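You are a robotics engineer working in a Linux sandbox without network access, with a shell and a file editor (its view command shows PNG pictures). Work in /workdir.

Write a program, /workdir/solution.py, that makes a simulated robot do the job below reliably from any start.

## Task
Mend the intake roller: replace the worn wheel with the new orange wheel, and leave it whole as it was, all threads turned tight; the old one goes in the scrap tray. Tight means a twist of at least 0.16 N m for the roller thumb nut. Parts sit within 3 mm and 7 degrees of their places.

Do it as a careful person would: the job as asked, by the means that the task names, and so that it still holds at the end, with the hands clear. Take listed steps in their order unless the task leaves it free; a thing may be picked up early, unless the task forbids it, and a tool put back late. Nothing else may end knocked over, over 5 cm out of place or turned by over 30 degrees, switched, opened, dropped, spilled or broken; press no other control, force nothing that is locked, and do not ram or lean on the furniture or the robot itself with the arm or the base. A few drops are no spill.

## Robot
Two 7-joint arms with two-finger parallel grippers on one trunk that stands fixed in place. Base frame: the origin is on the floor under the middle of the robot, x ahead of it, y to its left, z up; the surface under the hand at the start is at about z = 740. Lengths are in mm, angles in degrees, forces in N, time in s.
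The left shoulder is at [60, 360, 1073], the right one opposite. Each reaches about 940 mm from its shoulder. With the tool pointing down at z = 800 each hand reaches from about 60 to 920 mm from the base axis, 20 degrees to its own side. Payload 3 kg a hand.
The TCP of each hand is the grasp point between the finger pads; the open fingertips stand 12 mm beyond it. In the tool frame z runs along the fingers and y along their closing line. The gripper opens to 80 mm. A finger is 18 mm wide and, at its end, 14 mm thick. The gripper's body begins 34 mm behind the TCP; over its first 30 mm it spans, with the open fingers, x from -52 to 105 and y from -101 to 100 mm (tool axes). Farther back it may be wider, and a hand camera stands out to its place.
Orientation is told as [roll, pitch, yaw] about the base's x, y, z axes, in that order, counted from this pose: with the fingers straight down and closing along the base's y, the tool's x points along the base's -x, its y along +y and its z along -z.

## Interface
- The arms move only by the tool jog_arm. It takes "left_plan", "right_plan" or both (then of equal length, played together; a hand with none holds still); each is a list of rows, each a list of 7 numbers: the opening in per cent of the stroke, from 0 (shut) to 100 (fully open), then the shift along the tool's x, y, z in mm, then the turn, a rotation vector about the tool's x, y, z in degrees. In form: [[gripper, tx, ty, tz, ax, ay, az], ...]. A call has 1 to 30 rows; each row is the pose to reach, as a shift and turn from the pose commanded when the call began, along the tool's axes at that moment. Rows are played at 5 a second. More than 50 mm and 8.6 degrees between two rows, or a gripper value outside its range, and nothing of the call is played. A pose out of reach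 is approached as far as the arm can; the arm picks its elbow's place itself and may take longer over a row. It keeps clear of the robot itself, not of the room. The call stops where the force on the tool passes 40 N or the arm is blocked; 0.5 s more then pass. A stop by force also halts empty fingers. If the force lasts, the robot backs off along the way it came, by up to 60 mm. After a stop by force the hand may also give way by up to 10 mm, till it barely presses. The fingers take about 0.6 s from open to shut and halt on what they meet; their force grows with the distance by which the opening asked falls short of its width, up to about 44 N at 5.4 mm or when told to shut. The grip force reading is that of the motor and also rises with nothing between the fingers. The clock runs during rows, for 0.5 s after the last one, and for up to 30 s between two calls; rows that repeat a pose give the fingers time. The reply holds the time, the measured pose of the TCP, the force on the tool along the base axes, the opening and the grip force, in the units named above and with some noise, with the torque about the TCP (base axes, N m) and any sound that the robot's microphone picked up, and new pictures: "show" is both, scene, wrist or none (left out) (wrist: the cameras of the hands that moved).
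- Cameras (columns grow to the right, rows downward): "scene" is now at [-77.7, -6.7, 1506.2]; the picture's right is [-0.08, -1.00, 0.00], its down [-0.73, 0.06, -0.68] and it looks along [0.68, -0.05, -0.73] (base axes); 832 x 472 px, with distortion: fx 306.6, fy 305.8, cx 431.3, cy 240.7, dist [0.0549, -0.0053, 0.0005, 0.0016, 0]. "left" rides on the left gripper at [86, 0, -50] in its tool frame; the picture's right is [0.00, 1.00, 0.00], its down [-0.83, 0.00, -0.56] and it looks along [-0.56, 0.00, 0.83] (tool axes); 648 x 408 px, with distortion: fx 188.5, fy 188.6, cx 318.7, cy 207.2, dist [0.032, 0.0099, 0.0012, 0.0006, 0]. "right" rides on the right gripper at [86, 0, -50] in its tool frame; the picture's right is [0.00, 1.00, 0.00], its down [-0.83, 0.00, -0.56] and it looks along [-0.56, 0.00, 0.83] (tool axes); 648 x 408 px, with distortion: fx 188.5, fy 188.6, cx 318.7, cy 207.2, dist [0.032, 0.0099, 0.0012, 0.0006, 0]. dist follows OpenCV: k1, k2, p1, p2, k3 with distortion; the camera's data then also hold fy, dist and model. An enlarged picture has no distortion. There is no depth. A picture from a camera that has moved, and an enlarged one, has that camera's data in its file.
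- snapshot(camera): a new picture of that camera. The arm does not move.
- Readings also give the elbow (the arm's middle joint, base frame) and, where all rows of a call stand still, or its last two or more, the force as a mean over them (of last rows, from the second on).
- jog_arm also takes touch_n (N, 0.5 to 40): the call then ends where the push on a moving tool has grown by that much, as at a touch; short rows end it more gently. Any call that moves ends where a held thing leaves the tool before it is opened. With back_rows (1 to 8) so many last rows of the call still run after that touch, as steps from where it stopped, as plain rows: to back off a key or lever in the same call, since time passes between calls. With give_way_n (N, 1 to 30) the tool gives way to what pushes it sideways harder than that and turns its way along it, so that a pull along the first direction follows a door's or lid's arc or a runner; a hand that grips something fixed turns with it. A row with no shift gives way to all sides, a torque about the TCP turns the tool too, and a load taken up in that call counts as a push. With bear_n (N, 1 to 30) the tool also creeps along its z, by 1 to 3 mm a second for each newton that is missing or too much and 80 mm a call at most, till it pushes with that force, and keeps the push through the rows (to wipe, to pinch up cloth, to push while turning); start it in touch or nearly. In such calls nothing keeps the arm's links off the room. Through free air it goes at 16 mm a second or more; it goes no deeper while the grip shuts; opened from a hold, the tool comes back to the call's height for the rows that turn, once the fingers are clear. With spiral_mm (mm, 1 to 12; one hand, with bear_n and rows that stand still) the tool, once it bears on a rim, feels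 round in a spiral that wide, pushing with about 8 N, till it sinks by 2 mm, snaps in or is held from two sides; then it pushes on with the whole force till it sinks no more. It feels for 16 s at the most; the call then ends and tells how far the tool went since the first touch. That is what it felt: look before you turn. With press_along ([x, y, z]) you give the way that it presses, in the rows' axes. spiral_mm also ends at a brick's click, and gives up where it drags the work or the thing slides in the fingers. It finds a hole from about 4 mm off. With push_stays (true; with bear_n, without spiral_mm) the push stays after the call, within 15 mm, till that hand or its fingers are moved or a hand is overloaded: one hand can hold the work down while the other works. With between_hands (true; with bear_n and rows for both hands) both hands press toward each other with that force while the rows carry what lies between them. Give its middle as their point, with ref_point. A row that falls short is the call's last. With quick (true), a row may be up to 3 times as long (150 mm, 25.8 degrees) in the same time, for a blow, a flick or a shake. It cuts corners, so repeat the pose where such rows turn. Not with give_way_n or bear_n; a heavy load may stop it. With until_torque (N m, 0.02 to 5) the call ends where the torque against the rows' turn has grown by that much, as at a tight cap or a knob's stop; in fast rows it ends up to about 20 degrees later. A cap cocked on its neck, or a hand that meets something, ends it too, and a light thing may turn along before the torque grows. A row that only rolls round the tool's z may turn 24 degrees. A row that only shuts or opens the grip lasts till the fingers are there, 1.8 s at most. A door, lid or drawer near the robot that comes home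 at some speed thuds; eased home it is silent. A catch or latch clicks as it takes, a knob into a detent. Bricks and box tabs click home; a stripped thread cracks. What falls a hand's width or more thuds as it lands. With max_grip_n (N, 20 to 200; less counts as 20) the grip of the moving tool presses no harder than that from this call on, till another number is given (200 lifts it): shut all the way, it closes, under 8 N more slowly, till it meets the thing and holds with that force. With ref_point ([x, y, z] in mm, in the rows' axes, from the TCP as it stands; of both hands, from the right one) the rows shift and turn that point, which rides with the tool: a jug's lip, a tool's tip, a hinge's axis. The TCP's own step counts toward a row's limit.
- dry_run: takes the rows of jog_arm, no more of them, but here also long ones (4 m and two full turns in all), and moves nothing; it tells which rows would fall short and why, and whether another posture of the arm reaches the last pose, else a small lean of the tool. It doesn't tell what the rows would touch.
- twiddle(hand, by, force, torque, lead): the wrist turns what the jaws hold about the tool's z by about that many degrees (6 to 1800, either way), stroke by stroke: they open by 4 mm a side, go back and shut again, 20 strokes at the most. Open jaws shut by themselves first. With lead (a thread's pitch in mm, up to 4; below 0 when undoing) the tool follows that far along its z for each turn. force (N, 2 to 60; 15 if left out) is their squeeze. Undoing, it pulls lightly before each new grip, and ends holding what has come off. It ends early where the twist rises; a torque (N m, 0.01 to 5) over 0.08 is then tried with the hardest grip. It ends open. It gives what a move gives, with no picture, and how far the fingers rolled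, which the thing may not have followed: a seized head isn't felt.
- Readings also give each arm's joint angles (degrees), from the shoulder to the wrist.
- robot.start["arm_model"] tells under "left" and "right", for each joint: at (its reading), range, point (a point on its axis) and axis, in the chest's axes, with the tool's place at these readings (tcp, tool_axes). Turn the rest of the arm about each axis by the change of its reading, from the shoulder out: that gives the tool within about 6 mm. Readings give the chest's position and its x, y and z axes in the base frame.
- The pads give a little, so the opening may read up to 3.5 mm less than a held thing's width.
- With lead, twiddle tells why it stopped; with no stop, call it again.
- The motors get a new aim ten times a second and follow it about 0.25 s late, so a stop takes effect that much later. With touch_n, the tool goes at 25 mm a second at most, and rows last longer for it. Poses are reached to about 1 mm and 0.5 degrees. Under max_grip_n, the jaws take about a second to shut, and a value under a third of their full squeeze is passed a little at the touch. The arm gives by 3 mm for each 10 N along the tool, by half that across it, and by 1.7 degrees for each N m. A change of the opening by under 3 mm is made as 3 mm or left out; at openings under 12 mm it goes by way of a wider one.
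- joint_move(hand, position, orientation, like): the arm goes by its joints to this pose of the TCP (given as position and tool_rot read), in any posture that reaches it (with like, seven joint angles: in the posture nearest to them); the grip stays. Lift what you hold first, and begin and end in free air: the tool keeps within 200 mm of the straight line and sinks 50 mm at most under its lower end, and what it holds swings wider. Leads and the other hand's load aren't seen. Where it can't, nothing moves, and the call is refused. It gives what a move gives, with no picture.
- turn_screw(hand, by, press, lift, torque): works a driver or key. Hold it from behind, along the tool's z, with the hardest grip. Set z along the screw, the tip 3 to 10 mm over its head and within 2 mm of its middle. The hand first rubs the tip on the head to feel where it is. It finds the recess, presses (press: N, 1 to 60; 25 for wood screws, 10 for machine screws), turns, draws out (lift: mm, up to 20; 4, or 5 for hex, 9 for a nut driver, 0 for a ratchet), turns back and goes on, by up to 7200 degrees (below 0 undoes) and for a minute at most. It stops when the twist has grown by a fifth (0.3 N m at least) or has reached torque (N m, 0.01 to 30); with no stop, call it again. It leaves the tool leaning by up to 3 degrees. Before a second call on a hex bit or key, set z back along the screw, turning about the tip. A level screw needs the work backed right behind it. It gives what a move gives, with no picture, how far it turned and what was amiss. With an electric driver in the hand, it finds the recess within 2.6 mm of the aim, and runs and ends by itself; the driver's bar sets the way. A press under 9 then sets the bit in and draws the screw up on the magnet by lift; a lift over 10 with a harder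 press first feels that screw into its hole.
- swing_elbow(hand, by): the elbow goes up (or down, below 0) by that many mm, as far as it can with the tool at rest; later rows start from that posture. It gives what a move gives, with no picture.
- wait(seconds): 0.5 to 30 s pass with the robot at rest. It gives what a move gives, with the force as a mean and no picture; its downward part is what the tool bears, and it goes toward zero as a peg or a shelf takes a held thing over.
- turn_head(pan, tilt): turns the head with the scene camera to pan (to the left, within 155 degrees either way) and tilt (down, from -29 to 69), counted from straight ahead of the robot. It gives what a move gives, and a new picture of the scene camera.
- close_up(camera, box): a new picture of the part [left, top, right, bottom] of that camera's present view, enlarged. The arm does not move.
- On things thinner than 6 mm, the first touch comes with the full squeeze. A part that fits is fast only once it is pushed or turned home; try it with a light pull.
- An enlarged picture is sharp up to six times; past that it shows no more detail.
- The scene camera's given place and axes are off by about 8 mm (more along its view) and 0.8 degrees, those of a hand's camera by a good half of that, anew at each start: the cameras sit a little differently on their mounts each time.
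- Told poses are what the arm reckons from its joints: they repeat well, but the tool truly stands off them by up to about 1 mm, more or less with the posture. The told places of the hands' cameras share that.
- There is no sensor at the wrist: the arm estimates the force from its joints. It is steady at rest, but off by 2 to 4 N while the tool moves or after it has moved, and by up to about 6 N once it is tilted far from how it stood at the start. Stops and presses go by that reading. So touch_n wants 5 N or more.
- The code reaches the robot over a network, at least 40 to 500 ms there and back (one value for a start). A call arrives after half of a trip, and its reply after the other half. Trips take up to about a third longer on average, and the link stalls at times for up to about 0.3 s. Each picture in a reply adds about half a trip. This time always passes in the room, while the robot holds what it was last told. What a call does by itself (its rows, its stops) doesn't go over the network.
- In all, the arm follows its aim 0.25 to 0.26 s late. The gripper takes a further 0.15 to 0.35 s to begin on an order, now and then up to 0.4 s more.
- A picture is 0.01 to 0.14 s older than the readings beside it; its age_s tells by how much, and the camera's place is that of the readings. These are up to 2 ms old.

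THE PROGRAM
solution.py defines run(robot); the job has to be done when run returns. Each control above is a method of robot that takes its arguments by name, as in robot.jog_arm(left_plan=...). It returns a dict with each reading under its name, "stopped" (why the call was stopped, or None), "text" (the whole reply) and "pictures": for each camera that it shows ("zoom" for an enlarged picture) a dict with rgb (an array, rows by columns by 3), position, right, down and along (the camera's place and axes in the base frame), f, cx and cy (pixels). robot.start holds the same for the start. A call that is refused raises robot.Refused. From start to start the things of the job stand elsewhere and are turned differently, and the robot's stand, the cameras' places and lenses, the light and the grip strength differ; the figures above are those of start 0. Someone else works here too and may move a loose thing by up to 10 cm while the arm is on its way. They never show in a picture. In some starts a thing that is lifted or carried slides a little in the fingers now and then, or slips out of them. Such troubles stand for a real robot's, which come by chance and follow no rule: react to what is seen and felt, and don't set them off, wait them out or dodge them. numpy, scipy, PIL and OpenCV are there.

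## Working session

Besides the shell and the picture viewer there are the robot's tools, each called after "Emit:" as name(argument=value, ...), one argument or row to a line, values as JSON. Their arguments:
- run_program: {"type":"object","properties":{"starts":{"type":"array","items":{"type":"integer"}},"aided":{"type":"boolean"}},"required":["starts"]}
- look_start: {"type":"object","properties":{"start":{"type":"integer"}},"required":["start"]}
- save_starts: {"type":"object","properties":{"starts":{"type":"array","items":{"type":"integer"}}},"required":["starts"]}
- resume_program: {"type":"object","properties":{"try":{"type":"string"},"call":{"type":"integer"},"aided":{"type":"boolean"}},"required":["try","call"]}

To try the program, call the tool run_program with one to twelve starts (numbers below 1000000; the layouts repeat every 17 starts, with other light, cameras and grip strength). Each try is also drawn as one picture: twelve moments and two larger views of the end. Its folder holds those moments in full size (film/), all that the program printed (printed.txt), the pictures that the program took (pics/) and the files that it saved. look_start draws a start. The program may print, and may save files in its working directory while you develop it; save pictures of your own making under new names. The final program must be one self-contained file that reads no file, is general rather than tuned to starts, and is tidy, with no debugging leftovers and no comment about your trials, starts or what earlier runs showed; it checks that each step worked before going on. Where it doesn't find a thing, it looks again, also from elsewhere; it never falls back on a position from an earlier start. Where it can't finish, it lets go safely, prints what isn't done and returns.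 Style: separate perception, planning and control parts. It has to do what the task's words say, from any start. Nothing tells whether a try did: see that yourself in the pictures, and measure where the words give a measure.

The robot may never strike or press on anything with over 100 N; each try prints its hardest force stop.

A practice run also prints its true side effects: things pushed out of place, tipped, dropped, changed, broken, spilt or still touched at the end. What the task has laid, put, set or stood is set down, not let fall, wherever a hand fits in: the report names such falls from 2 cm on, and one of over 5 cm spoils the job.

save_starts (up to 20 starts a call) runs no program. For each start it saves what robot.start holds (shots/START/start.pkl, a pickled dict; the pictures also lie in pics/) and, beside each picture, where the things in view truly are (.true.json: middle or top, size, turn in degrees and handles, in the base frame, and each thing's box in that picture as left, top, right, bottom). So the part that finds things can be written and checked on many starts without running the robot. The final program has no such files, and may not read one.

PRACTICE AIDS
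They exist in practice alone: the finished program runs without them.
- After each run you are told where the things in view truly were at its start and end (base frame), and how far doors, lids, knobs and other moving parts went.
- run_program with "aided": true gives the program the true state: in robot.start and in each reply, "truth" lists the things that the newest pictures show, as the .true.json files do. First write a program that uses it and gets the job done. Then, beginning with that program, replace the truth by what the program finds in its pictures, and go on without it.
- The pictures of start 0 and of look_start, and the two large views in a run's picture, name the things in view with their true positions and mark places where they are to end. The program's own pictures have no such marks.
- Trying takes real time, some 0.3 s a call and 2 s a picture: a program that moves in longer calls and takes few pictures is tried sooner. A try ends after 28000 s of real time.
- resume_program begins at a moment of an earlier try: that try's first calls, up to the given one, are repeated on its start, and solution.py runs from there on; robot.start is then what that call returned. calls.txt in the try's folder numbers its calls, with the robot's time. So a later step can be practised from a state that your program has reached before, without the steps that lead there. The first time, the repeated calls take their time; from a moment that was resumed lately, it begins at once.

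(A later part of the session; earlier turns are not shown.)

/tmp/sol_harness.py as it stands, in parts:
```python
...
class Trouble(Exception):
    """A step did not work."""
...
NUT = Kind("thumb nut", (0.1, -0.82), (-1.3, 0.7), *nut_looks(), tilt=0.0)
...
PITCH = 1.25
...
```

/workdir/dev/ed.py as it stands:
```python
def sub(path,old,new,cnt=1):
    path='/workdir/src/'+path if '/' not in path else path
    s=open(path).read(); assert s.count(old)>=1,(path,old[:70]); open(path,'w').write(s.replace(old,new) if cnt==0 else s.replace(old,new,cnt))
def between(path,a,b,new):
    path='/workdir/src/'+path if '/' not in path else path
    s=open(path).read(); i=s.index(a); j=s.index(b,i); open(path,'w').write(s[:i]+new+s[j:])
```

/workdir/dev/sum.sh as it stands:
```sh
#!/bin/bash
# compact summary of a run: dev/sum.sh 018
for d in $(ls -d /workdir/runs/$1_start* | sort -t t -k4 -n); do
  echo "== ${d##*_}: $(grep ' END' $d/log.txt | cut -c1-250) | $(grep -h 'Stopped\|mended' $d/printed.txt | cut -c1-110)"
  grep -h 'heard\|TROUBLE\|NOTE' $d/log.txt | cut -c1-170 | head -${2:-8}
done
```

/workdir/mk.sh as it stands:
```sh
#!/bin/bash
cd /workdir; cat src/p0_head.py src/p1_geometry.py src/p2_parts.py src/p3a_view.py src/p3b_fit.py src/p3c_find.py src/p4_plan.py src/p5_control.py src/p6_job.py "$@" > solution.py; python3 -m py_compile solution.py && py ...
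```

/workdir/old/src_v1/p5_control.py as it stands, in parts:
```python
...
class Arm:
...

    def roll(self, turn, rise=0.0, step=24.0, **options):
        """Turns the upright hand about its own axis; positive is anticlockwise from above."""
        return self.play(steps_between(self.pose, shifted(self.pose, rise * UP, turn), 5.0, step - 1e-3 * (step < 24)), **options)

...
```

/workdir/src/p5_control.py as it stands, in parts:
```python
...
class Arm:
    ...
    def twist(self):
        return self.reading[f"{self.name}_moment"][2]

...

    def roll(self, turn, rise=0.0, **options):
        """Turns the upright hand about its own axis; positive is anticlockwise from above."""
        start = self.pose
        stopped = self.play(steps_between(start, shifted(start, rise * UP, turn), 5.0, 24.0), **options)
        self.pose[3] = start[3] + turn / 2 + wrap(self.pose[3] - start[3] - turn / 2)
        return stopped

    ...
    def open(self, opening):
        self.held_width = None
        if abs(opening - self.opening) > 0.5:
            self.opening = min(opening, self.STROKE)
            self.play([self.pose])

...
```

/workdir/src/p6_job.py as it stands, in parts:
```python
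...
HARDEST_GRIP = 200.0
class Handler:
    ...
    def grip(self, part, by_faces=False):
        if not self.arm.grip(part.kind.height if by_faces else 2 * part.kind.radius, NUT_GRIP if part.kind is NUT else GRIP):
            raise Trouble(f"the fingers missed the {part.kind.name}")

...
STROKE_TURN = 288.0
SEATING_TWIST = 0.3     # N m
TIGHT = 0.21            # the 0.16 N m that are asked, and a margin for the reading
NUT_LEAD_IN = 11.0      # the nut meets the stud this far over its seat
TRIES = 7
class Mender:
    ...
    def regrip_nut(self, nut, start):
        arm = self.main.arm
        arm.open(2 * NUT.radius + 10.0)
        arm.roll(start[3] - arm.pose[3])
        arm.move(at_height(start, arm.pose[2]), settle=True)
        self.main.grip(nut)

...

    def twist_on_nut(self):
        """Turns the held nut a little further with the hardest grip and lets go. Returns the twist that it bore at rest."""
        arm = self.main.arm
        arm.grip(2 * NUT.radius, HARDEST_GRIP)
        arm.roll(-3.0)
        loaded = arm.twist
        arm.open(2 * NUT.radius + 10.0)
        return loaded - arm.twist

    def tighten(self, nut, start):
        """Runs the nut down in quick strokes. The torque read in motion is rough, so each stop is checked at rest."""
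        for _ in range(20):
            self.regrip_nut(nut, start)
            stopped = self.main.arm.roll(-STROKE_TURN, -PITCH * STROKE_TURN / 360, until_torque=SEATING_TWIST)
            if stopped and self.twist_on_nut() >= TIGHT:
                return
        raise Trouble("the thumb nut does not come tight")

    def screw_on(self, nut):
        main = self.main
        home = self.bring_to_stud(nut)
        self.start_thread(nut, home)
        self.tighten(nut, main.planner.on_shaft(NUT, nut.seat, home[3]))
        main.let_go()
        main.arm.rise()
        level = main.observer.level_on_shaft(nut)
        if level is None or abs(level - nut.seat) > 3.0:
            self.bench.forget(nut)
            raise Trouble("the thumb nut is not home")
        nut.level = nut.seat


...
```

Emit:
resume_program(
  try="028_start13",
  call=360,
)

```text
start 13: the program ran to its end; ended at 855 s after 148 calls; force stops 0; side effects: none; picture: runs/036_start13/film.png
truly, at the start (base frame, mm): roller pulley middle [505.0, -30.0, 787.0], turned -90.0 degrees; green wheel middle [505.0, -30.0, 826.0], turned -90.0 degrees; orange wheel middle [524.0, -225.0, 746.0], turned -149.0 degrees; green wheel middle [505.0, -30.0, 901.0], turned -90.0 degrees; roller spacer middle [505.0, -30.0, 920.0], turned -90.0 degrees; roller bearing middle [505.0, -30.0, 937.0], turned -90.0 degrees; roller thumb nut middle [505.0, -30.0, 950.0], turned -90.0 degrees; worn wheel middle [505.0, -30.0, 864.0], turned -90.0 degrees; rol scrap top [549.0, 145.0, 744.0], turned -100.0 degrees; scrap tray middle [549.0, 145.0, 754.0], turned -100.0 degrees; fuse pack middle [505.0, 275.0, 749.0], turned -4.0 degrees; green spares carton right lid wing middle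 [614.0, 367.0, 741.0], turned to 0.0 degrees (shut 90.0, open 0.0)
truly, at the end (base frame, mm): roller pulley middle [505.0, -30.0, 787.0], turned -90.0 degrees; green wheel middle [505.0, -30.0, 826.0], turned -90.0 degrees; orange wheel middle [505.0, -30.0, 863.0], turned 30.0 degrees; green wheel middle [505.0, -30.0, 901.0], turned -90.0 degrees; roller spacer middle [505.0, -30.0, 920.0], turned -150.0 degrees; roller bearing middle [505.0, -30.0, 937.0], turned -90.0 degrees; roller thumb nut middle [505.0, -30.0, 950.0], turned 86.0 degrees; worn wheel middle [548.0, 144.0, 750.0], turned -80.0 degrees; rol scrap top [550.0, 144.0, 744.0], turned -100.0 degrees; scrap tray middle [550.0, 144.0, 754.0], turned -100.0 degrees; fuse pack middle [505.0, 275.0, 749.0], turned -4.0 degrees; shim tin middle [395.0, 275.0, 749.0], turned -102.0 degrees; green spares carton right back ear middle [533.0, 357.0, 741.0], turned to 0.0 degrees (shut 90.0, open 0.0); green spares carton right lid wing middle [614.0, 367.0, 741.0], turned to 0.0 degrees (shut 90.0, open 0.0); green spares carton right side middle [450.0, 357.0, 741.0], turned to 0.0 degrees (shut 90.0, open 0.0); green spares carton right front ear middle [365.0, 357.0, 741.0], turned to -0.0 degrees (shut 90.0, open 0.0)
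truly, parts that move: green spares carton right lid wing turns from 90 (shut) to 0 (open) degrees: 0 at the start, 0 to 0 on the way, 0 at the end; green spares carton right side turns from 90 (shut) to 0 (open) degrees: 0 at the start, 0 to 0 on the way, 0 at the end; green spares carton right front ear turns from 90 (shut) to 0 (open) degrees: -0 at the start, -0 to -0 on the way, -0 at the end; green spares carton right back ear turns from 90 (shut) to 0 (open) degrees: 0 at the start, 0 to 0 on the way, 0 at the end
mended
```

```bash
cd /workdir; grep 'felt\|TEXT\|NOTE\|STEP\|TROUBLE' runs/036_start13/log.txt | cut -c1-110; awk '$1>=125 && $1<=146' runs/035_start104/moves.txt | cut -c1-190;  awk '$1>=35 && $1<=42' runs/035_start104/moves.txt | cut -c1-190
```

```text
[0] t=0 STEP put_on green wheel
[7] t=623.6    felt False [1.  0.  0.2]
[16] t=637.5    felt True [ 0.4  0.1 48.2]
[20] t=648.1    TEXT the right tool went since the first touch: [0.1, -0.9, -43.3] | stopped in row 3 (right h
[21] t=649.0    felt False [0.  0.2 4.5]
[24] t=652.9 STEP put_on spacer
[31] t=664.8    felt False [ 0.4 -0.2 -0.2]
[41] t=679.4    felt True [-0.1 -0.8 34.6]
[44] t=686.6    TEXT the right tool went since the first touch: [-0.1, -0.7, -30.8] | stopped in row 3 (right 
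[45] t=687.7    felt False [0.2 0.1 4.2]
[48] t=691.0 STEP put_on bearing
[55] t=702.4    felt False [ 0.   0.1 -0.1]
[64] t=716.8    felt True [ 0.3 -0.4 10.1]
[68] t=726.4    TEXT the right tool went since the first touch: [-0.4, -0.4, 0.0] | stopped in row 3 (right ha
[69] t=727.3    felt False [0.1 0.3 3.5]
[72] t=730.8 STEP screw_on thumb nut
[79] t=741.2    felt False [-0.5  0.1  0.3]
[87] t=756.0    felt True [-0.1 -0.4  1.6]
[136] t=843.5    TEXT stopped in row 8 (right hand): the torque grew by the amount asked; the commanded pose i
[139] t=846.5 NOTE twist 0.25
[142] t=849.0 STEP scrap worn wheel
125 553.2 right 1 {} [705.2, -230.9, 958.5] [0.1, 0.0, -78.0] F [0.9, 0.5, -0.2] M [-0.11, 0.08, -0.11] o 35.5 0.0 [5, 25, 7, 100, -3, 54, 91] False
126 556.2 right 12 {} [705.7, -230.9, 958.6] [-0.1, 0.0, -149.1] F [-0.1, 0.3, -0.5] M [-0.08, 0.09, -0.04] o 35.5 0.1 [-33, 38, 53, 98, -34, 61, -179] False
127 557.0 right 1 {} [705.5, -231.0, 958.4] [-0.1, -0.1, -149.7] F [0.6, 0.9, -0.5] M [-0.17, 0.16, -0.06] o 35.5 0.1 [-33, 38, 53, 98, -34, 61, -178] False
128 558.0 right 2 {} [704.3, -230.8, 958.4] [0.2, 0.3, -149.7] F [-0.3, 0.7, -1.0] M [-0.18, 0.08, -0.01] o 35.5 0.1 [-33, 37, 53, 99, -34, 60, -178] False
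129 559.0 right 2 {} [705.2, -231.0, 958.3] [-0.1, -0.1, -149.7] F [0.1, 0.9, -0.8] M [-0.19, 0.09, -0.06] o 35.5 0.0 [-33, 38, 53, 98, -34, 61, -178] False
130 560.2 right 1 {'max_grip_n': 40.0} [704.8, -230.2, 958.5] [-0.2, -0.1, -149.7] F [-2.9, 2.2, 0.9] M [-0.05, -0.09, -0.09] o 24.7 40.8 [-33, 38, 53, 98, -34, 61, -178] False
131 562.8 right 12 {'until_torque': 0.3} [705.4, -230.2, 957.9] [0.0, 0.1, -3.8] F [3.0, 1.3, -0.1] M [-0.08, 0.09, -0.12] o 24.2 41.0 [-3, 26, 17, 100, -9, 54, 20] True
132 563.6 right 1 {'max_grip_n': 200.0} [705.4, -230.3, 957.9] [0.1, 0.1, -3.9] F [2.9, 2.8, -0.3] M [-0.1, 0.09, -0.12] o 24.2 40.9 [-3, 26, 17, 100, -9, 54, 20] False
133 564.4 right 1 {} [705.3, -230.3, 957.9] [0.1, -0.1, -6.5] F [4.0, 2.7, -1.0] M [-0.4, 0.11, 0.0] o 24.2 41.3 [-3, 26, 16, 100, -8, 54, 23] False
134 565.4 right 1 {} [704.9, -230.3, 957.7] [0.2, 0.4, -6.6] F [0.1, 0.2, -0.7] M [-0.11, 0.11, -0.11] o 35.3 0.1 [-3, 26, 16, 100, -8, 55, 23] False
135 568.0 right 10 {} [704.9, -229.7, 957.8] [0.1, 0.3, -148.8] F [0.0, 1.8, -0.5] M [-0.21, 0.02, -0.18] o 35.3 0.1 [-32, 37, 52, 99, -34, 60, -179] False
136 569.0 right 2 {} [704.6, -231.2, 957.7] [0.0, 0.2, -149.4] F [0.9, 0.3, -0.6] M [-0.1, 0.14, -0.05] o 35.3 0.1 [-32, 37, 52, 99, -33, 60, -179] False
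137 570.0 right 2 {} [704.6, -231.0, 957.8] [-0.3, 0.0, -149.7] F [1.0, 0.8, -0.9] M [-0.21, 0.21, -0.1] o 35.3 0.0 [-32, 37, 52, 98, -33, 60, -178] False
138 571.0 right 2 {} [705.4, -231.3, 957.6] [-0.3, 0.0, -149.7] F [1.1, 2.0, -0.4] M [-0.36, 0.22, -0.1] o 35.3 0.0 [-32, 37, 52, 98, -33, 60, -179] False
139 572.0 right 1 {'max_grip_n': 40.0} [704.9, -230.3, 957.7] [0.0, -0.4, -149.7] F [-0.8, 3.6, -1.8] M [-0.26, 0.12, -0.11] o 24.5 41.1 [-32, 37, 52, 98, -33, 61, -178] False
140 573.1 right 12 {'until_torque': 0.3} [705.3, -230.2, 957.7] [0.0, -0.1, -167.5] F [2.5, 2.4, -1.0] M [-0.18, 0.06, -0.02] o 24.7 40.4 [-30, 36, 49, 98, -30, 59, -162] True
141 573.9 right 1 {'max_grip_n': 200.0} [705.3, -230.2, 957.7] [0.0, -0.2, -167.6] F [2.8, 1.0, -0.9] M [-0.16, 0.05, 0.01] o 24.7 40.6 [-30, 36, 49, 98, -30, 60, -162] False
142 574.7 right 1 {} [705.3, -230.2, 957.7] [0.1, -0.2, -170.1] F [1.0, 0.6, -0.3] M [-0.1, 0.06, 0.1] o 24.7 40.8 [-29, 35, 48, 98, -30, 59, -160] False
143 575.9 right 1 {} [705.3, -230.2, 957.7] [0.1, -0.2, -170.6] F [1.1, 1.3, -0.6] M [-0.18, 0.08, -0.12] o 35.5 0.0 [-29, 35, 48, 98, -30, 59, -159] False
144 576.9 right 1 {} [705.3, -230.2, 957.7] [0.1, -0.2, -170.6] F [1.2, 1.4, -0.7] M [-0.18, 0.1, -0.12] o 41.5 0.1 [-29, 35, 48, 98, -30, 59, -159] False
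145 577.9 right 2 {} [704.6, -230.7, 995.8] [0.0, -0.1, -170.7] F [0.8, 0.9, -0.6] M [-0.09, 0.17, -0.17] o 41.5 0.1 [-30, 32, 50, 97, -27, 63, -161] False
35 392.5 right 2 {} [703.1, -230.1, 979.6] [-0.1, 44.9, 96.9] F [1.4, 0.6, -1.7] M [-0.33, 0.2, -0.29] o 20.2 32.9 [-3, 36, 34, 89, -60, 87, -49] False
36 393.5 right 2 {} [703.9, -229.7, 979.2] [-0.1, 44.9, 96.9] F [1.4, 0.8, -1.7] M [-0.34, 0.27, -0.32] o 20.2 33.3 [-3, 36, 34, 89, -60, 87, -49] False
37 395.5 right 12 {'touch_n': 6.0} [704.3, -229.5, 956.3] [-0.1, 44.9, 96.9] F [2.5, 0.5, -1.2] M [-0.32, 0.1, -0.42] o 20.2 33.1 [-4, 38, 35, 89, -62, 86, -47] True
38 396.5 right 2 {} [703.2, -229.9, 957.8] [0.4, 45.0, 97.0] F [1.5, 1.1, -1.3] M [-0.41, 0.05, -0.31] o 20.2 32.9 [-4, 38, 35, 89, -62, 87, -47] False
39 397.5 right 2 {} [703.3, -229.8, 957.9] [0.4, 45.0, 96.9] F [1.4, 1.3, -1.1] M [-0.41, 0.04, -0.32] o 20.2 32.1 [-4, 38, 35, 89, -62, 87, -47] False
40 398.5 right 2 {} [704.6, -229.2, 958.8] [-0.3, 45.2, 96.5] F [1.6, 2.0, -1.8] M [-0.51, 0.02, -0.26] o 20.2 32.9 [-4, 38, 35, 89, -62, 87, -47] False
41 417.8 right 3 {'bear_n': 8, 'spiral_mm': 2.0} [704.8, -228.9, 925.0] [-1.0, 45.1, 95.8] F [4.4, -0.6, 8.0] M [-0.27, 0.14, -0.08] o 20.2 32.3 [-1, 40, 30, 90, -62, 84, -45] False
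42 418.6 right 1 {'touch_n': 14.0} [704.8, -228.9, 924.8] [-1.0, 45.1, 96.3] F [4.1, -0.1, 17.1] M [-0.22, 0.18, -0.12] o 20.2 32.9 [-1, 40, 30, 90, -62, 83, -45] False
```

```bash
cd /workdir; cat > /tmp/e.py <<'E'
exec(open('dev/ed.py').read())
s=open('src/p6_job.py').read()
a=s.index('    def twist_on_nut(self):'); b=s.index('    def screw_on(self, nut):')
s=s[:a]+'''    def twist_on_nut(self):
        """Turns the nut a little from a fresh, hard grip and lets go. Returns the twist that it bore at rest."""
        arm = self.main.arm
        arm.open(NUT_REGRIP)
        arm.grip(2 * NUT.radius, HARDEST_GRIP)
        arm.roll(-2.5)
        loaded = arm.twist
        arm.open(NUT_REGRIP)
        return loaded - arm.twist

    def tighten(self, nut, start):
        """Runs the nut down in quick strokes, finishes it slowly till the fingers slip, and measures the twist."""
        arm = self.main.arm
        for _ in range(20):
            self.regrip_nut(nut, start)
            if arm.roll(-STROKE_TURN, -PITCH * STROKE_TURN / 360, until_torque=SEATING_TWIST):
                self.regrip_nut(nut, start)
                arm.roll(-48.0, step=5.0)
                if self.twist_on_nut() >= TIGHT:
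                    return
        raise Trouble("the thumb nut does not come tight")

'''+s[b:]
s=s.replace('TIGHT = 0.21 ','TIGHT = 0.19 ').replace("        arm.open(2 * NUT.radius + 10.0)\n","        arm.open(NUT_REGRIP)\n").replace('''NUT_LEAD_IN = 11.0 ''','''NUT_REGRIP = 2 * NUT.radius + 10.0
NUT_LEAD_IN = 11.0 ''')
open('src/p6_job.py','w').write(s)
sub('src/p5_control.py','def roll(self, turn, rise=0.0, **options):','def roll(self, turn, rise=0.0, step=24.0, **options):')
sub('src/p5_control.py','5.0, 24.0), **options)','5.0, step), **options)')
E
python3 /tmp/e.py; echo 'dict()' > dev/cfg.txt; ./mk.sh dev/harness.py
```

```text
(no output)
```

Emit:
run_program(
  starts=[112,113,114,115,116,117,118,119,120,121],
)

```text
start 112: the program ran to its end; ended at 629 s after 398 calls; force stops 0; side effects: none; picture: runs/037_start112/film.png
truly, at the start (base frame, mm): roller pulley middle [555.0, -80.0, 787.0], turned -90.0 degrees; green wheel middle [555.0, -80.0, 826.0], turned -90.0 degrees; orange wheel middle [622.0, -190.0, 746.0], turned -151.0 degrees; roller spacer middle [555.0, -80.0, 882.0], turned -90.0 degrees; green wheel middle [555.0, -80.0, 901.0], turned -90.0 degrees; roller spacer middle [555.0, -80.0, 920.0], turned -90.0 degrees; roller bearing middle [555.0, -80.0, 937.0], turned -90.0 degrees; roller thumb nut middle [555.0, -80.0, 950.0], turned -90.0 degrees; worn wheel middle [555.0, -80.0, 864.0], turned -90.0 degrees; rol scrap top [667.0, -57.0, 744.0], turned -71.0 degrees; orange breaker middle [553.0, -410.0, 764.0], turned 0.0 degrees; relay middle [609.0, -410.0, 765.0], turned 0.0 degrees; orange breaker middle [513.0, -410.0, 764.0], turned 0.0 degrees; green breaker middle [473.0, -410.0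, 764.0], turned 0.0 degrees; yellow breaker middle [433.0, -410.0, 764.0], turned 0.0 degrees; breaker holder middle [505.0, -410.0, 749.0], turned 0.0 degrees
truly, at the end (base frame, mm): roller pulley middle [555.0, -80.0, 787.0], turned -90.0 degrees; green wheel middle [555.0, -80.0, 826.0], turned -90.0 degrees; orange wheel middle [555.0, -80.0, 863.0], turned -90.0 degrees; green wheel middle [555.0, -80.0, 901.0], turned -90.0 degrees; roller spacer middle [555.0, -80.0, 920.0], turned -90.0 degrees; roller bearing middle [555.0, -80.0, 937.0], turned -151.0 degrees; roller thumb nut middle [555.0, -80.0, 950.0], turned 151.0 degrees; worn wheel middle [666.0, -57.0, 750.0], turned -133.0 degrees; rol scrap top [666.0, -59.0, 744.0], turned -71.0 degrees; scrap tray middle [666.0, -59.0, 754.0], turned -71.0 degrees; roller leaflet middle [887.0, -99.0, 873.0], turned -98.0 degrees; fuse pack middle [555.0, 225.0, 749.0], turned -4.0 degrees; relay middle [609.0, -410.0, 765.0], turned 0.0 degrees; orange breaker middle [553.0, -410.0, 764.0], turned 0.0 degrees; shim tin middle [445.0, 225.0, 749.0], turned -102.0 degrees; orange breaker middle [513.0, -410.0, 764.0], turned 0.0 degrees
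truly, parts that move: green spares carton right side turns from 90 (shut) to 0 (open) degrees: 0 at the start, 0 to 0 on the way, 0 at the end; green spares carton right front ear turns from 90 (shut) to 0 (open) degrees: -0 at the start, -0 to -0 on the way, -0 at the end; green spares carton right back ear turns from 90 (shut) to 0 (open) degrees: 0 at the start, 0 to 0 on the way, 0 at the end; green spares carton right lid wing turns from 90 (shut) to 0 (open) degrees: 0 at the start, 0 to 0 on the way, 0 at the end
The roller is mended and the worn wheel is in the scrap tray.

start 113: the program ran to its end; ended at 591 s after 410 calls; force stops 0; side effects: none; picture: runs/037_start113/film.png
truly, at the start (base frame, mm): roller pulley middle [605.0, -30.0, 787.0], turned -90.0 degrees; green wheel middle [605.0, -30.0, 826.0], turned -90.0 degrees; roller spacer middle [605.0, -30.0, 845.0], turned -90.0 degrees; orange wheel middle [542.0, -182.0, 746.0], turned 154.0 degrees; roller spacer middle [605.0, -30.0, 882.0], turned -90.0 degrees; green wheel middle [605.0, -30.0, 901.0], turned -90.0 degrees; roller spacer middle [605.0, -30.0, 920.0], turned -90.0 degrees; roller bearing middle [605.0, -30.0, 937.0], turned -90.0 degrees; roller thumb nut middle [605.0, -30.0, 950.0], turned -90.0 degrees; worn wheel middle [605.0, -30.0, 864.0], turned -90.0 degrees; rol scrap top [533.0, 106.0, 744.0], turned -88.0 degrees; yellow breaker middle [483.0, -360.0, 764.0], turned 0.0 degrees; green breaker middle [523.0, -360.0, 764.0], turned 0.0 degrees; orange breaker middle [443.0, -360.0, 764.0], turned 0.0 degrees; orange breaker middle [563.0, -360.0, 764.0], turned 0.0 degrees; orange breaker middle [603.0, -360.0, 764.0], turned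 0.0 degrees
truly, at the end (base frame, mm): roller pulley middle [605.0, -30.0, 787.0], turned -90.0 degrees; green wheel middle [605.0, -30.0, 826.0], turned -90.0 degrees; orange wheel middle [605.0, -30.0, 863.0], turned 150.0 degrees; green wheel middle [605.0, -30.0, 901.0], turned -90.0 degrees; roller spacer middle [605.0, -30.0, 920.0], turned -90.0 degrees; roller bearing middle [605.0, -30.0, 937.0], turned -89.0 degrees; roller thumb nut middle [605.0, -30.0, 950.0], turned 94.0 degrees; worn wheel middle [532.0, 106.0, 750.0], turned -100.0 degrees; rol scrap top [534.0, 105.0, 744.0], turned -88.0 degrees; scrap tray middle [534.0, 105.0, 754.0], turned -88.0 degrees; shim tin middle [495.0, 275.0, 749.0], turned -102.0 degrees; fuse pack middle [605.0, 275.0, 749.0], turned -4.0 degrees; green spares carton right side middle [550.0, 357.0, 741.0], turned to 0.0 degrees (shut 90.0, open 0.0); green spares carton right front ear middle [465.0, 357.0, 741.0], turned to -0.0 degrees (shut 90.0, open 0.0); green spares carton right back ear middle [633.0, 357.0, 741.0], turned to 0.0 degrees (shut 90.0, open 0.0); roller leaflet middle [862.0, -21.0, 873.0], turned -88.0 degrees
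truly, parts that move: green spares carton right front ear turns from 90 (shut) to 0 (open) degrees: -0 at the start, -0 to -0 on the way, -0 at the end; green spares carton right side turns from 90 (shut) to 0 (open) degrees: 0 at the start, 0 to 0 on the way, 0 at the end; green spares carton right back ear turns from 90 (shut) to 0 (open) degrees: 0 at the start, 0 to 0 on the way, 0 at the end
The roller is mended and the worn wheel is in the scrap tray.

start 114: the program ran to its end; ended at 605 s after 409 calls; force stops 1, the hardest at 40 N; side effects: none; picture: runs/037_start114/film.png
truly, at the start (base frame, mm): roller pulley middle [605.0, -30.0, 787.0], turned -90.0 degrees; green wheel middle [605.0, -30.0, 826.0], turned -90.0 degrees; roller spacer middle [605.0, -30.0, 845.0], turned -90.0 degrees; orange wheel middle [508.0, -107.0, 746.0], turned -29.0 degrees; roller spacer middle [605.0, -30.0, 882.0], turned -90.0 degrees; green wheel middle [605.0, -30.0, 901.0], turned -90.0 degrees; roller spacer middle [605.0, -30.0, 920.0], turned -90.0 degrees; roller bearing middle [605.0, -30.0, 937.0], turned -90.0 degrees; roller thumb nut middle [605.0, -30.0, 950.0], turned -90.0 degrees; worn wheel middle [605.0, -30.0, 864.0], turned -90.0 degrees; rol scrap top [625.0, 156.0, 744.0], turned -70.0 degrees; shim tin middle [495.0, 275.0, 749.0], turned -102.0 degrees; fuse pack middle [605.0, 275.0, 749.0], turned -4.0 degrees; green spares carton right front ear middle [465.0, 357.0, 741.0], turned to -0.0 degrees (shut 90.0, open 0.0); green spares carton right side middle [550.0, 357.0, 741.0], turned to 0.0 degrees (shut 90.0, open 0.0); scrap tray middle [625.0, 156.0, 754.0], turned -70.0 degrees
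truly, at the end (base frame, mm): roller pulley middle [605.0, -30.0, 787.0], turned -90.0 degrees; green wheel middle [605.0, -30.0, 826.0], turned -90.0 degrees; roller spacer middle [605.0, -30.0, 845.0], turned -90.0 degrees; orange wheel middle [605.0, -30.0, 863.0], turned -90.0 degrees; roller spacer middle [605.0, -30.0, 882.0], turned -90.0 degrees; green wheel middle [605.0, -30.0, 901.0], turned 30.0 degrees; roller spacer middle [605.0, -30.0, 920.0], turned -150.0 degrees; roller bearing middle [605.0, -30.0, 937.0], turned -150.0 degrees; roller thumb nut middle [605.0, -30.0, 950.0], turned 80.0 degrees; worn wheel middle [626.0, 157.0, 750.0], turned -88.0 degrees; rol scrap top [627.0, 155.0, 744.0], turned -70.0 degrees; scrap tray middle [627.0, 155.0, 754.0], turned -70.0 degrees; fuse pack middle [605.0, 275.0, 749.0], turned -4.0 degrees; shim tin middle [495.0, 275.0, 749.0], turned -102.0 degrees; green spares carton right back ear middle [633.0, 357.0, 741.0], turned to 0.0 degrees (shut 90.0, open 0.0); green spares carton right side middle [550.0, 357.0, 741.0], turned to 0.0 degrees (shut 90.0, open 0.0)
truly, parts that move: green spares carton right front ear turns from 90 (shut) to 0 (open) degrees: -0 at the start, -0 to -0 on the way, -0 at the end; green spares carton right side turns from 90 (shut) to 0 (open) degrees: 0 at the start, 0 to 0 on the way, 0 at the end; green spares carton right back ear turns from 90 (shut) to 0 (open) degrees: 0 at the start, 0 to 0 on the way, 0 at the end
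The roller is mended and the worn wheel is in the scrap tray.

start 115: the program ran to its end; ended at 621 s after 406 calls; force stops 1, the hardest at 40 N; side effects: none; picture: runs/037_start115/film.png
truly, at the start (base frame, mm): roller pulley middle [505.0, -30.0, 787.0], turned -90.0 degrees; green wheel middle [505.0, -30.0, 826.0], turned -90.0 degrees; orange wheel middle [524.0, -225.0, 746.0], turned -149.0 degrees; roller spacer middle [505.0, -30.0, 882.0], turned -90.0 degrees; green wheel middle [505.0, -30.0, 901.0], turned -90.0 degrees; roller spacer middle [505.0, -30.0, 920.0], turned -90.0 degrees; roller bearing middle [505.0, -30.0, 937.0], turned -90.0 degrees; roller thumb nut middle [505.0, -30.0, 950.0], turned -90.0 degrees; worn wheel middle [505.0, -30.0, 864.0], turned -90.0 degrees; rol scrap top [549.0, 145.0, 744.0], turned -100.0 degrees; scrap tray middle [549.0, 145.0, 754.0], turned -100.0 degrees; fuse pack middle [505.0, 275.0, 749.0], turned -4.0 degrees; green spares carton right lid wing middle [614.0, 367.0, 741.0], turned to 0.0 degrees (shut 90.0, open 0.0)
truly, at the end (base frame, mm): roller pulley middle [505.0, -30.0, 787.0], turned -90.0 degrees; green wheel middle [505.0, -30.0, 826.0], turned -90.0 degrees; orange wheel middle [505.0, -30.0, 863.0], turned -90.0 degrees; roller spacer middle [505.0, -30.0, 882.0], turned -90.0 degrees; green wheel middle [505.0, -30.0, 901.0], turned -90.0 degrees; roller spacer middle [505.0, -30.0, 920.0], turned -150.0 degrees; roller bearing middle [505.0, -30.0, 937.0], turned -90.0 degrees; roller thumb nut middle [505.0, -30.0, 950.0], turned 135.0 degrees; worn wheel middle [547.0, 147.0, 750.0], turned -80.0 degrees; rol scrap top [551.0, 142.0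, 744.0], turned -100.0 degrees; scrap tray middle [551.0, 142.0, 754.0], turned -100.0 degrees; fuse pack middle [505.0, 275.0, 749.0], turned -4.0 degrees; shim tin middle [395.0, 275.0, 749.0], turned -102.0 degrees; green spares carton right back ear middle [533.0, 357.0, 741.0], turned to 0.0 degrees (shut 90.0, open 0.0); green spares carton right lid wing middle [614.0, 367.0, 741.0], turned to 0.0 degrees (shut 90.0, open 0.0); green spares carton right side middle [450.0, 357.0, 741.0], turned to 0.0 degrees (shut 90.0, open 0.0)
truly, parts that move: green spares carton right lid wing turns from 90 (shut) to 0 (open) degrees: 0 at the start, 0 to 0 on the way, 0 at the end; green spares carton right side turns from 90 (shut) to 0 (open) degrees: 0 at the start, 0 to 0 on the way, 0 at the end; green spares carton right front ear turns from 90 (shut) to 0 (open) degrees: -0 at the start, -0 to -0 on the way, -0 at the end; green spares carton right back ear turns from 90 (shut) to 0 (open) degrees: 0 at the start, 0 to 0 on the way, 0 at the end
The roller is mended and the worn wheel is in the scrap tray.

start 116: the program ran to its end; ended at 759 s after 433 calls; force stops 0; side effects: none; picture: runs/037_start116/film.png
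truly, at the start (base frame, mm): roller pulley middle [705.0, -130.0, 787.0], turned -90.0 degrees; green wheel middle [705.0, -130.0, 826.0], turned -90.0 degrees; orange wheel middle [794.0, -57.0, 746.0], turned 80.0 degrees; roller spacer middle [705.0, -130.0, 882.0], turned -90.0 degrees; green wheel middle [705.0, -130.0, 901.0], turned -90.0 degrees; roller spacer middle [705.0, -130.0, 920.0], turned -90.0 degrees; roller bearing middle [705.0, -130.0, 937.0], turned -90.0 degrees; roller thumb nut middle [705.0, -130.0, 950.0], turned -90.0 degrees; worn wheel middle [705.0, -130.0, 864.0], turned -90.0 degrees; rol scrap top [730.0, 81.0, 744.0], turned -96.0 degrees; shim tin middle [595.0, 175.0, 749.0], turned -102.0 degrees
truly, at the end (base frame, mm): roller pulley middle [705.0, -130.0, 787.0], turned -90.0 degrees; green wheel middle [705.0, -130.0, 826.0], turned -90.0 degrees; roller spacer middle [705.0, -130.0, 845.0], turned -90.0 degrees; orange wheel middle [705.0, -130.0, 863.0], turned 30.0 degrees; roller spacer middle [705.0, -130.0, 882.0], turned -90.0 degrees; green wheel middle [705.0, -130.0, 901.0], turned -90.0 degrees; roller spacer middle [705.0, -130.0, 920.0], turned -90.0 degrees; roller bearing middle [705.0, -130.0, 937.0], turned -88.0 degrees; roller thumb nut middle [705.0, -130.0, 950.0], turned 135.0 degrees; worn wheel middle [728.0, 80.0, 750.0], turned 18.0 degrees; rol scrap top [733.0, 83.0, 744.0], turned -96.0 degrees; scrap tray middle [733.0, 83.0, 754.0], turned -96.0 degrees; fuse pack middle [705.0, 175.0, 749.0], turned -4.0 degrees; shim tin middle [595.0, 175.0, 749.0], turned -102.0 degrees; green spares carton right back ear middle [733.0, 257.0, 741.0], turned to 0.0 degrees (shut 90.0, open 0.0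); green spares carton right side middle [650.0, 257.0, 741.0], turned to 0.0 degrees (shut 90.0, open 0.0)
truly, parts that move: green spares carton right side turns from 90 (shut) to 0 (open) degrees: 0 at the start, 0 to 0 on the way, 0 at the end; green spares carton right front ear turns from 90 (shut) to 0 (open) degrees: -0 at the start, -0 to -0 on the way, -0 at the end; green spares carton right back ear turns from 90 (shut) to 0 (open) degrees: 0 at the start, 0 to 0 on the way, 0 at the end; green spares carton right lid wing turns from 90 (shut) to 0 (open) degrees: 0 at the start, 0 to 0 on the way, 0 at the end
The roller is mended and the worn wheel is in the scrap tray.

start 117: the program ran to its end; ended at 771 s after 457 calls; force stops 0; side effects: none; picture: runs/037_start117/film.png
truly, at the start (base frame, mm): roller pulley middle [505.0, 70.0, 787.0], turned -90.0 degrees; green wheel middle [505.0, 70.0, 826.0], turned -90.0 degrees; orange wheel middle [523.0, -63.0, 746.0], turned -145.0 degrees; roller spacer middle [505.0, 70.0, 882.0], turned -90.0 degrees; green wheel middle [505.0, 70.0, 901.0], turned -90.0 degrees; roller spacer middle [505.0, 70.0, 920.0], turned -90.0 degrees; roller bearing middle [505.0, 70.0, 937.0], turned -90.0 degrees; roller thumb nut middle [505.0, 70.0, 950.0], turned -90.0 degrees; worn wheel middle [505.0, 70.0, 864.0], turned -90.0 degrees; rol scrap top [447.0, 203.0, 744.0], turned -83.0 degrees; relay middle [559.0, -260.0, 765.0], turned 0.0 degrees; orange breaker middle [503.0, -260.0, 764.0], turned 0.0 degrees; orange breaker middle [463.0, -260.0, 764.0], turned 0.0 degrees; roller leaflet middle [788.0, 122.0, 873.0], turned -85.0 degrees; fuse pack middle [505.0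, 375.0, 749.0], turned -4.0 degrees; green spares carton right back ear middle [533.0, 457.0, 741.0], turned to 0.0 degrees (shut 90.0, open 0.0)
truly, at the end (base frame, mm): roller bearing middle [505.0, 70.0, 774.0], turned -90.0 degrees; roller pulley middle [505.0, 70.0, 787.0], turned -90.0 degrees; roller spacer middle [505.0, 70.0, 807.0], turned -90.0 degrees; green wheel middle [505.0, 70.0, 826.0], turned -90.0 degrees; orange wheel middle [505.0, 70.0, 863.0], turned -90.0 degrees; green wheel middle [505.0, 70.0, 901.0], turned 150.0 degrees; roller spacer middle [505.0, 70.0, 920.0], turned -30.0 degrees; roller bearing middle [505.0, 70.0, 937.0], turned -89.0 degrees; roller thumb nut middle [505.0, 70.0, 950.0], turned 59.0 degrees; worn wheel middle [446.0, 203.0, 750.0], turned 59.0 degrees; rol scrap top [446.0, 201.0, 744.0], turned -83.0 degrees; scrap tray middle [446.0, 201.0, 754.0], turned -83.0 degrees; shim tin middle [395.0, 375.0, 749.0], turned -102.0 degrees; fuse pack middle [505.0, 375.0, 749.0], turned -4.0 degrees; green spares carton right side middle [450.0, 457.0, 741.0], turned to 0.0 degrees (shut 90.0, open 0.0); green spares carton right front ear middle [365.0, 457.0, 741.0], turned to -0.0 degrees (shut 90.0, open 0.0)
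truly, parts that move: green spares carton right back ear turns from 90 (shut) to 0 (open) degrees: 0 at the start, 0 to 0 on the way, 0 at the end; green spares carton right lid wing turns from 90 (shut) to 0 (open) degrees: 0 at the start, 0 to 0 on the way, 0 at the end; green spares carton right front ear turns from 90 (shut) to 0 (open) degrees: -0 at the start, -0 to -0 on the way, -0 at the end; green spares carton right side turns from 90 (shut) to 0 (open) degrees: 0 at the start, 0 to 0 on the way, 0 at the end
The roller is mended and the worn wheel is in the scrap tray.

start 118: the program ran to its end; ended at 582 s after 405 calls; force stops 0; side effects: none; picture: runs/037_start118/film.png
truly, at the start (base frame, mm): roller pulley middle [605.0, -30.0, 787.0], turned -90.0 degrees; green wheel middle [605.0, -30.0, 826.0], turned -90.0 degrees; roller spacer middle [605.0, -30.0, 845.0], turned -90.0 degrees; orange wheel middle [699.0, -69.0, 746.0], turned 175.0 degrees; roller spacer middle [605.0, -30.0, 882.0], turned -90.0 degrees; green wheel middle [605.0, -30.0, 901.0], turned -90.0 degrees; roller spacer middle [605.0, -30.0, 920.0], turned -90.0 degrees; roller bearing middle [605.0, -30.0, 937.0], turned -90.0 degrees; roller thumb nut middle [605.0, -30.0, 950.0], turned -90.0 degrees; worn wheel middle [605.0, -30.0, 864.0], turned -90.0 degrees; rol scrap top [650.0, 168.0, 744.0], turned -110.0 degrees; yellow breaker middle [483.0, -360.0, 764.0], turned 0.0 degrees; green breaker middle [523.0, -360.0, 764.0], turned 0.0 degrees; orange breaker middle [443.0, -360.0, 764.0], turned 0.0 degrees; orange breaker middle [563.0, -360.0, 764.0], turned 0.0 degrees; orange breaker middle [603.0, -360.0, 764.0], turned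 0.0 degrees
truly, at the end (base frame, mm): roller pulley middle [605.0, -30.0, 787.0], turned -90.0 degrees; green wheel middle [605.0, -30.0, 826.0], turned -90.0 degrees; roller spacer middle [605.0, -30.0, 845.0], turned -90.0 degrees; orange wheel middle [605.0, -30.0, 863.0], turned 150.0 degrees; roller spacer middle [605.0, -30.0, 882.0], turned -90.0 degrees; green wheel middle [605.0, -30.0, 901.0], turned -90.0 degrees; roller spacer middle [605.0, -30.0, 920.0], turned -91.0 degrees; roller bearing middle [605.0, -30.0, 937.0], turned -89.0 degrees; roller thumb nut middle [605.0, -30.0, 950.0], turned 54.0 degrees; worn wheel middle [648.0, 170.0, 750.0], turned -29.0 degrees; rol scrap top [651.0, 170.0, 744.0], turned -110.0 degrees; scrap tray middle [651.0, 170.0, 754.0], turned -110.0 degrees; fuse pack middle [605.0, 275.0, 749.0], turned -4.0 degrees; shim tin middle [495.0, 275.0, 749.0], turned -102.0 degrees; green spares carton right back ear middle [633.0, 357.0, 741.0], turned to 0.0 degrees (shut 90.0, open 0.0); green spares carton right lid wing middle [714.0, 367.0, 741.0], turned to 0.0 degrees (shut 90.0, open 0.0)
truly, parts that move: green spares carton right side turns from 90 (shut) to 0 (open) degrees: 0 at the start, 0 to 0 on the way, 0 at the end; green spares carton right front ear turns from 90 (shut) to 0 (open) degrees: -0 at the start, -0 to -0 on the way, -0 at the end; green spares carton right back ear turns from 90 (shut) to 0 (open) degrees: 0 at the start, 0 to 0 on the way, 0 at the end; green spares carton right lid wing turns from 90 (shut) to 0 (open) degrees: 0 at the start, 0 to 0 on the way, 0 at the end
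The roller is mended and the worn wheel is in the scrap tray.

start 119: the program ran to its end; ended at 743 s after 450 calls; force stops 0; side effects: none; picture: runs/037_start119/film.png
truly, at the start (base frame, mm): roller pulley middle [505.0, -30.0, 787.0], turned -90.0 degrees; green wheel middle [505.0, -30.0, 826.0], turned -90.0 degrees; orange wheel middle [581.0, -73.0, 746.0], turned -171.0 degrees; green wheel middle [505.0, -30.0, 901.0], turned -90.0 degrees; roller spacer middle [505.0, -30.0, 920.0], turned -90.0 degrees; roller bearing middle [505.0, -30.0, 937.0], turned -90.0 degrees; roller thumb nut middle [505.0, -30.0, 950.0], turned -90.0 degrees; worn wheel middle [505.0, -30.0, 864.0], turned -90.0 degrees; rol scrap top [583.0, 95.0, 744.0], turned -88.0 degrees
truly, at the end (base frame, mm): roller pulley middle [505.0, -30.0, 787.0], turned -90.0 degrees; green wheel middle [505.0, -30.0, 826.0], turned -90.0 degrees; orange wheel middle [505.0, -30.0, 863.0], turned 150.0 degrees; green wheel middle [505.0, -30.0, 901.0], turned 149.0 degrees; roller spacer middle [505.0, -30.0, 920.0], turned -91.0 degrees; roller bearing middle [505.0, -30.0, 937.0], turned -90.0 degrees; roller thumb nut middle [505.0, -30.0, 950.0], turned -154.0 degrees; worn wheel middle [581.0, 95.0, 750.0], turned -100.0 degrees; rol scrap top [584.0, 95.0, 744.0], turned -88.0 degrees; scrap tray middle [584.0, 95.0, 754.0], turned -88.0 degrees; fuse pack middle [505.0, 275.0, 749.0], turned -4.0 degrees; roller leaflet middle [837.0, -11.0, 873.0], turned -79.0 degrees; shim tin middle [395.0, 275.0, 749.0], turned -102.0 degrees; green spares carton right back ear middle [533.0, 357.0, 741.0], turned to 0.0 degrees (shut 90.0, open 0.0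); green spares carton right lid wing middle [614.0, 367.0, 741.0], turned to 0.0 degrees (shut 90.0, open 0.0); green spares carton right side middle [450.0, 357.0, 741.0], turned to 0.0 degrees (shut 90.0, open 0.0)
truly, parts that move: green spares carton right side turns from 90 (shut) to 0 (open) degrees: 0 at the start, 0 to 0 on the way, 0 at the end; green spares carton right front ear turns from 90 (shut) to 0 (open) degrees: -0 at the start, -0 to -0 on the way, -0 at the end; green spares carton right back ear turns from 90 (shut) to 0 (open) degrees: 0 at the start, 0 to 0 on the way, 0 at the end; green spares carton right lid wing turns from 90 (shut) to 0 (open) degrees: 0 at the start, 0 to 0 on the way, 0 at the end
The roller is mended and the worn wheel is in the scrap tray.

start 120: the program ran to its end; ended at 919 s after 524 calls; force stops 0; side effects: none; picture: runs/037_start120/film.png
truly, at the start (base frame, mm): roller pulley middle [505.0, 70.0, 787.0], turned -90.0 degrees; green wheel middle [505.0, 70.0, 826.0], turned -90.0 degrees; orange wheel middle [582.0, -66.0, 746.0], turned -29.0 degrees; green wheel middle [505.0, 70.0, 901.0], turned -90.0 degrees; roller spacer middle [505.0, 70.0, 920.0], turned -90.0 degrees; roller bearing middle [505.0, 70.0, 937.0], turned -90.0 degrees; roller thumb nut middle [505.0, 70.0, 950.0], turned -90.0 degrees; worn wheel middle [505.0, 70.0, 864.0], turned -90.0 degrees; rol scrap top [486.0, 199.0, 744.0], turned -65.0 degrees
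truly, at the end (base frame, mm): roller pulley middle [505.0, 70.0, 787.0], turned -90.0 degrees; roller spacer middle [505.0, 70.0, 807.0], turned -90.0 degrees; green wheel middle [505.0, 70.0, 826.0], turned -90.0 degrees; roller spacer middle [505.0, 70.0, 845.0], turned -90.0 degrees; orange wheel middle [505.0, 70.0, 863.0], turned 30.0 degrees; roller spacer middle [505.0, 70.0, 882.0], turned -90.0 degrees; green wheel middle [505.0, 70.0, 901.0], turned -90.0 degrees; roller spacer middle [505.0, 70.0, 920.0], turned -150.0 degrees; roller bearing middle [505.0, 70.0, 937.0], turned -151.0 degrees; roller thumb nut middle [505.0, 70.0, 950.0], turned -84.0 degrees; worn wheel middle [486.0, 199.0, 750.0], turned 42.0 degrees; rol scrap top [486.0, 197.0, 744.0], turned -65.0 degrees; scrap tray middle [486.0, 197.0, 754.0], turned -65.0 degrees; fuse pack middle [505.0, 375.0, 749.0], turned -4.0 degrees; shim tin middle [395.0, 375.0, 749.0], turned -102.0 degrees; green spares carton right side middle [450.0, 457.0, 741.0], turned to 0.0 degrees (shut 90.0, open 0.0)
truly, parts that move: green spares carton right side turns from 90 (shut) to 0 (open) degrees: 0 at the start, 0 to 0 on the way, 0 at the end; green spares carton right back ear turns from 90 (shut) to 0 (open) degrees: 0 at the start, 0 to 0 on the way, 0 at the end; green spares carton right front ear turns from 90 (shut) to 0 (open) degrees: -0 at the start, -0 to -0 on the way, -0 at the end; green spares carton right lid wing turns from 90 (shut) to 0 (open) degrees: 0 at the start, 0 to 0 on the way, 0 at the end
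The roller is mended and the worn wheel is in the scrap tray.

start 121: the program ran to its end; ended at 708 s after 407 calls; force stops 0; side effects: none; picture: runs/037_start121/film.png
truly, at the start (base frame, mm): roller pulley middle [705.0, -230.0, 787.0], turned -90.0 degrees; green wheel middle [705.0, -230.0, 826.0], turned -90.0 degrees; orange wheel middle [597.0, -240.0, 746.0], turned -46.0 degrees; roller spacer middle [705.0, -230.0, 882.0], turned -90.0 degrees; green wheel middle [705.0, -230.0, 901.0], turned -90.0 degrees; roller spacer middle [705.0, -230.0, 920.0], turned -90.0 degrees; roller bearing middle [705.0, -230.0, 937.0], turned -90.0 degrees; roller thumb nut middle [705.0, -230.0, 950.0], turned -90.0 degrees; worn wheel middle [705.0, -230.0, 864.0], turned -90.0 degrees; rol scrap top [793.0, -280.0, 744.0], turned 92.0 degrees; orange breaker middle [543.0, -560.0, 764.0], turned 0.0 degrees
truly, at the end (base frame, mm): roller pulley middle [705.0, -230.0, 787.0], turned -90.0 degrees; green wheel middle [705.0, -230.0, 826.0], turned -90.0 degrees; orange wheel middle [705.0, -230.0, 863.0], turned -90.0 degrees; green wheel middle [705.0, -230.0, 901.0], turned -90.0 degrees; roller spacer middle [705.0, -230.0, 920.0], turned -150.0 degrees; roller bearing middle [705.0, -230.0, 937.0], turned -91.0 degrees; roller thumb nut middle [705.0, -230.0, 950.0], turned -17.0 degrees; worn wheel middle [806.0, -279.0, 750.0], turned -53.0 degrees; rol scrap top [798.0, -279.0, 744.0], turned 92.0 degrees; roller leaflet middle [972.0, -256.0, 873.0], turned -89.0 degrees; scrap tray middle [798.0, -279.0, 754.0], turned 92.0 degrees; relay middle [759.0, -560.0, 765.0], turned 0.0 degrees; orange breaker middle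 [703.0, -560.0, 764.0], turned 0.0 degrees; orange breaker middle [663.0, -560.0, 764.0], turned 0.0 degrees; breaker holder middle [655.0, -560.0, 749.0], turned 0.0 degrees; green breaker middle [623.0, -560.0, 764.0], turned 0.0 degrees
truly, parts that move: green spares carton right side turns from 90 (shut) to 0 (open) degrees: 0 at the start, 0 to 0 on the way, 0 at the end; green spares carton right front ear turns from 90 (shut) to 0 (open) degrees: -0 at the start, -0 to -0 on the way, -0 at the end; green spares carton right back ear turns from 90 (shut) to 0 (open) degrees: 0 at the start, 0 to 0 on the way, 0 at the end; green spares carton right lid wing turns from 90 (shut) to 0 (open) degrees: 0 at the start, 0 to 0 on the way, 0 at the end; green spares carton wall top turns from 90 (shut) to 0 (open) degrees: -0 at the start, -0 to -0 on the way, -0 at the end
The roller is mended and the worn wheel is in the scrap tray.
```

```bash
cd /workdir; dev/sum.sh 037 9 | cut -c1-150; grep -h 'force' runs/037_start11[45]/log.txt | cut -c1-250
```

```text
== start112: [398] t=628.1 END | The roller is mended and the worn wheel is in the scrap tray.
[228] t=343.9 TROUBLE the spacer has moved pick_up <- fetch <- bring_to_stud <- put_on
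[389] t=622.3 NOTE twist 0.28
== start113: [410] t=591.0 END | The roller is mended and the worn wheel is in the scrap tray.
[231] t=326.4 TROUBLE the spacer has moved pick_up <- fetch <- bring_to_stud <- put_on
[401] t=585.8 NOTE twist 0.19
== start114: [409] t=604.3 END | The roller is mended and the worn wheel is in the scrap tray.
[132] t=182.1 TROUBLE the part slipped out of the hand play <- move <- travel <- lower <- set_down <- take_off
[143] t=193.6 NOTE slid 2.4 16.2
[400] t=598.5 NOTE twist 0.26
== start115: [406] t=620.9 END | The roller is mended and the worn wheel is in the scrap tray.
[397] t=615.3 NOTE twist 0.32
== start116: [433] t=758.2 END | The roller is mended and the worn wheel is in the scrap tray.
[111] t=179.6 TROUBLE the part slipped out of the hand play <- move <- rise <- lift_off_shaft <- take_off
[189] t=317.2    TEXT heard: thud | stopped in row 13 (right hand): the held thing left the tool; the commanded pose is now the measured one
[189] t=317.2 TROUBLE the part slipped out of the hand play <- move <- travel <- lower <- set_down <- take_off
[424] t=748.6 NOTE twist 0.19
== start117: [457] t=769.9 END | The roller is mended and the worn wheel is in the scrap tray.
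[204] t=341.7 TROUBLE the orange wheel has moved pick_up <- fetch <- bring_to_stud <- put_on
[263] t=455.1 TROUBLE the part slipped out of the hand play <- move <- rise <- pick_up <- fetch <- bring_to_stud <- put_on
[336] t=577.1 TROUBLE the part slipped out of the hand play <- move <- rise <- pick_up <- fetch <- bring_to_stud <- put_on
[448] t=762.9 NOTE twist 0.25
== start118: [405] t=582.0 END | The roller is mended and the worn wheel is in the scrap tray.
[396] t=576.7 NOTE twist 0.36
== start119: [450] t=742.4 END | The roller is mended and the worn wheel is in the scrap tray.
[170] t=273.2 NOTE slid 12.4 0.5
[249] t=413.7 NOTE slid 6.5 1.6
[249] t=413.7 TROUBLE the green wheel has slid in the fingers bring_to_stud <- put_on <- <module> <- _run_code
[305] t=510.2 TROUBLE the part slipped out of the hand play <- move <- rise <- pick_up <- fetch <- bring_to_stud <- put_on
[351] t=580.9    TEXT heard: thud | stopped in row 10 (right hand): the held thing left the tool; the commanded pose is now the measured one
[351] t=580.9 TROUBLE the part slipped out of the hand play <- move <- rise <- pick_up <- fetch <- bring_to_stud <- screw_on
[441] t=735.9 NOTE twist 0.35
== start120: [524] t=917.9 END | The roller is mended and the worn wheel is in the scrap tray.
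[108] t=186.1 TROUBLE the part slipped out of the hand play <- move <- rise <- lift_off_shaft <- take_off
[123] t=214.0    TEXT heard: thud | stopped in row 3 (left hand): the held thing left the tool; the commanded pose is now the measured one
[123] t=214.0 TROUBLE the part slipped out of the hand play <- move <- rise <- lift_off_shaft <- take_off
[361] t=616.5    TEXT heard: thud | stopped in row 3 (left hand): the held thing left the tool; the commanded pose is now the measured one
[361] t=616.5 TROUBLE the part slipped out of the hand play <- move <- travel <- bring_to_stud <- put_on
[405] t=684.5 NOTE drag left thumb nut
[414] t=713.9 NOTE turn_over  thumb nut
[515] t=910.2 NOTE twist 0.28
== start121: [407] t=706.8 END | The roller is mended and the worn wheel is in the scrap tray.
[398] t=699.0 NOTE twist 0.45
[145] t=199.8    TEXT stopped in row 8 (right hand): the force on the tool passed its limit at 40 N (the readings are from after the stop); the commanded pose is now the measured one
[116] t=169.2    TEXT stopped in row 8 (right hand): the force on the tool passed its limit at 40 N (the readings are from after the stop); the commanded pose is now the measured one
```

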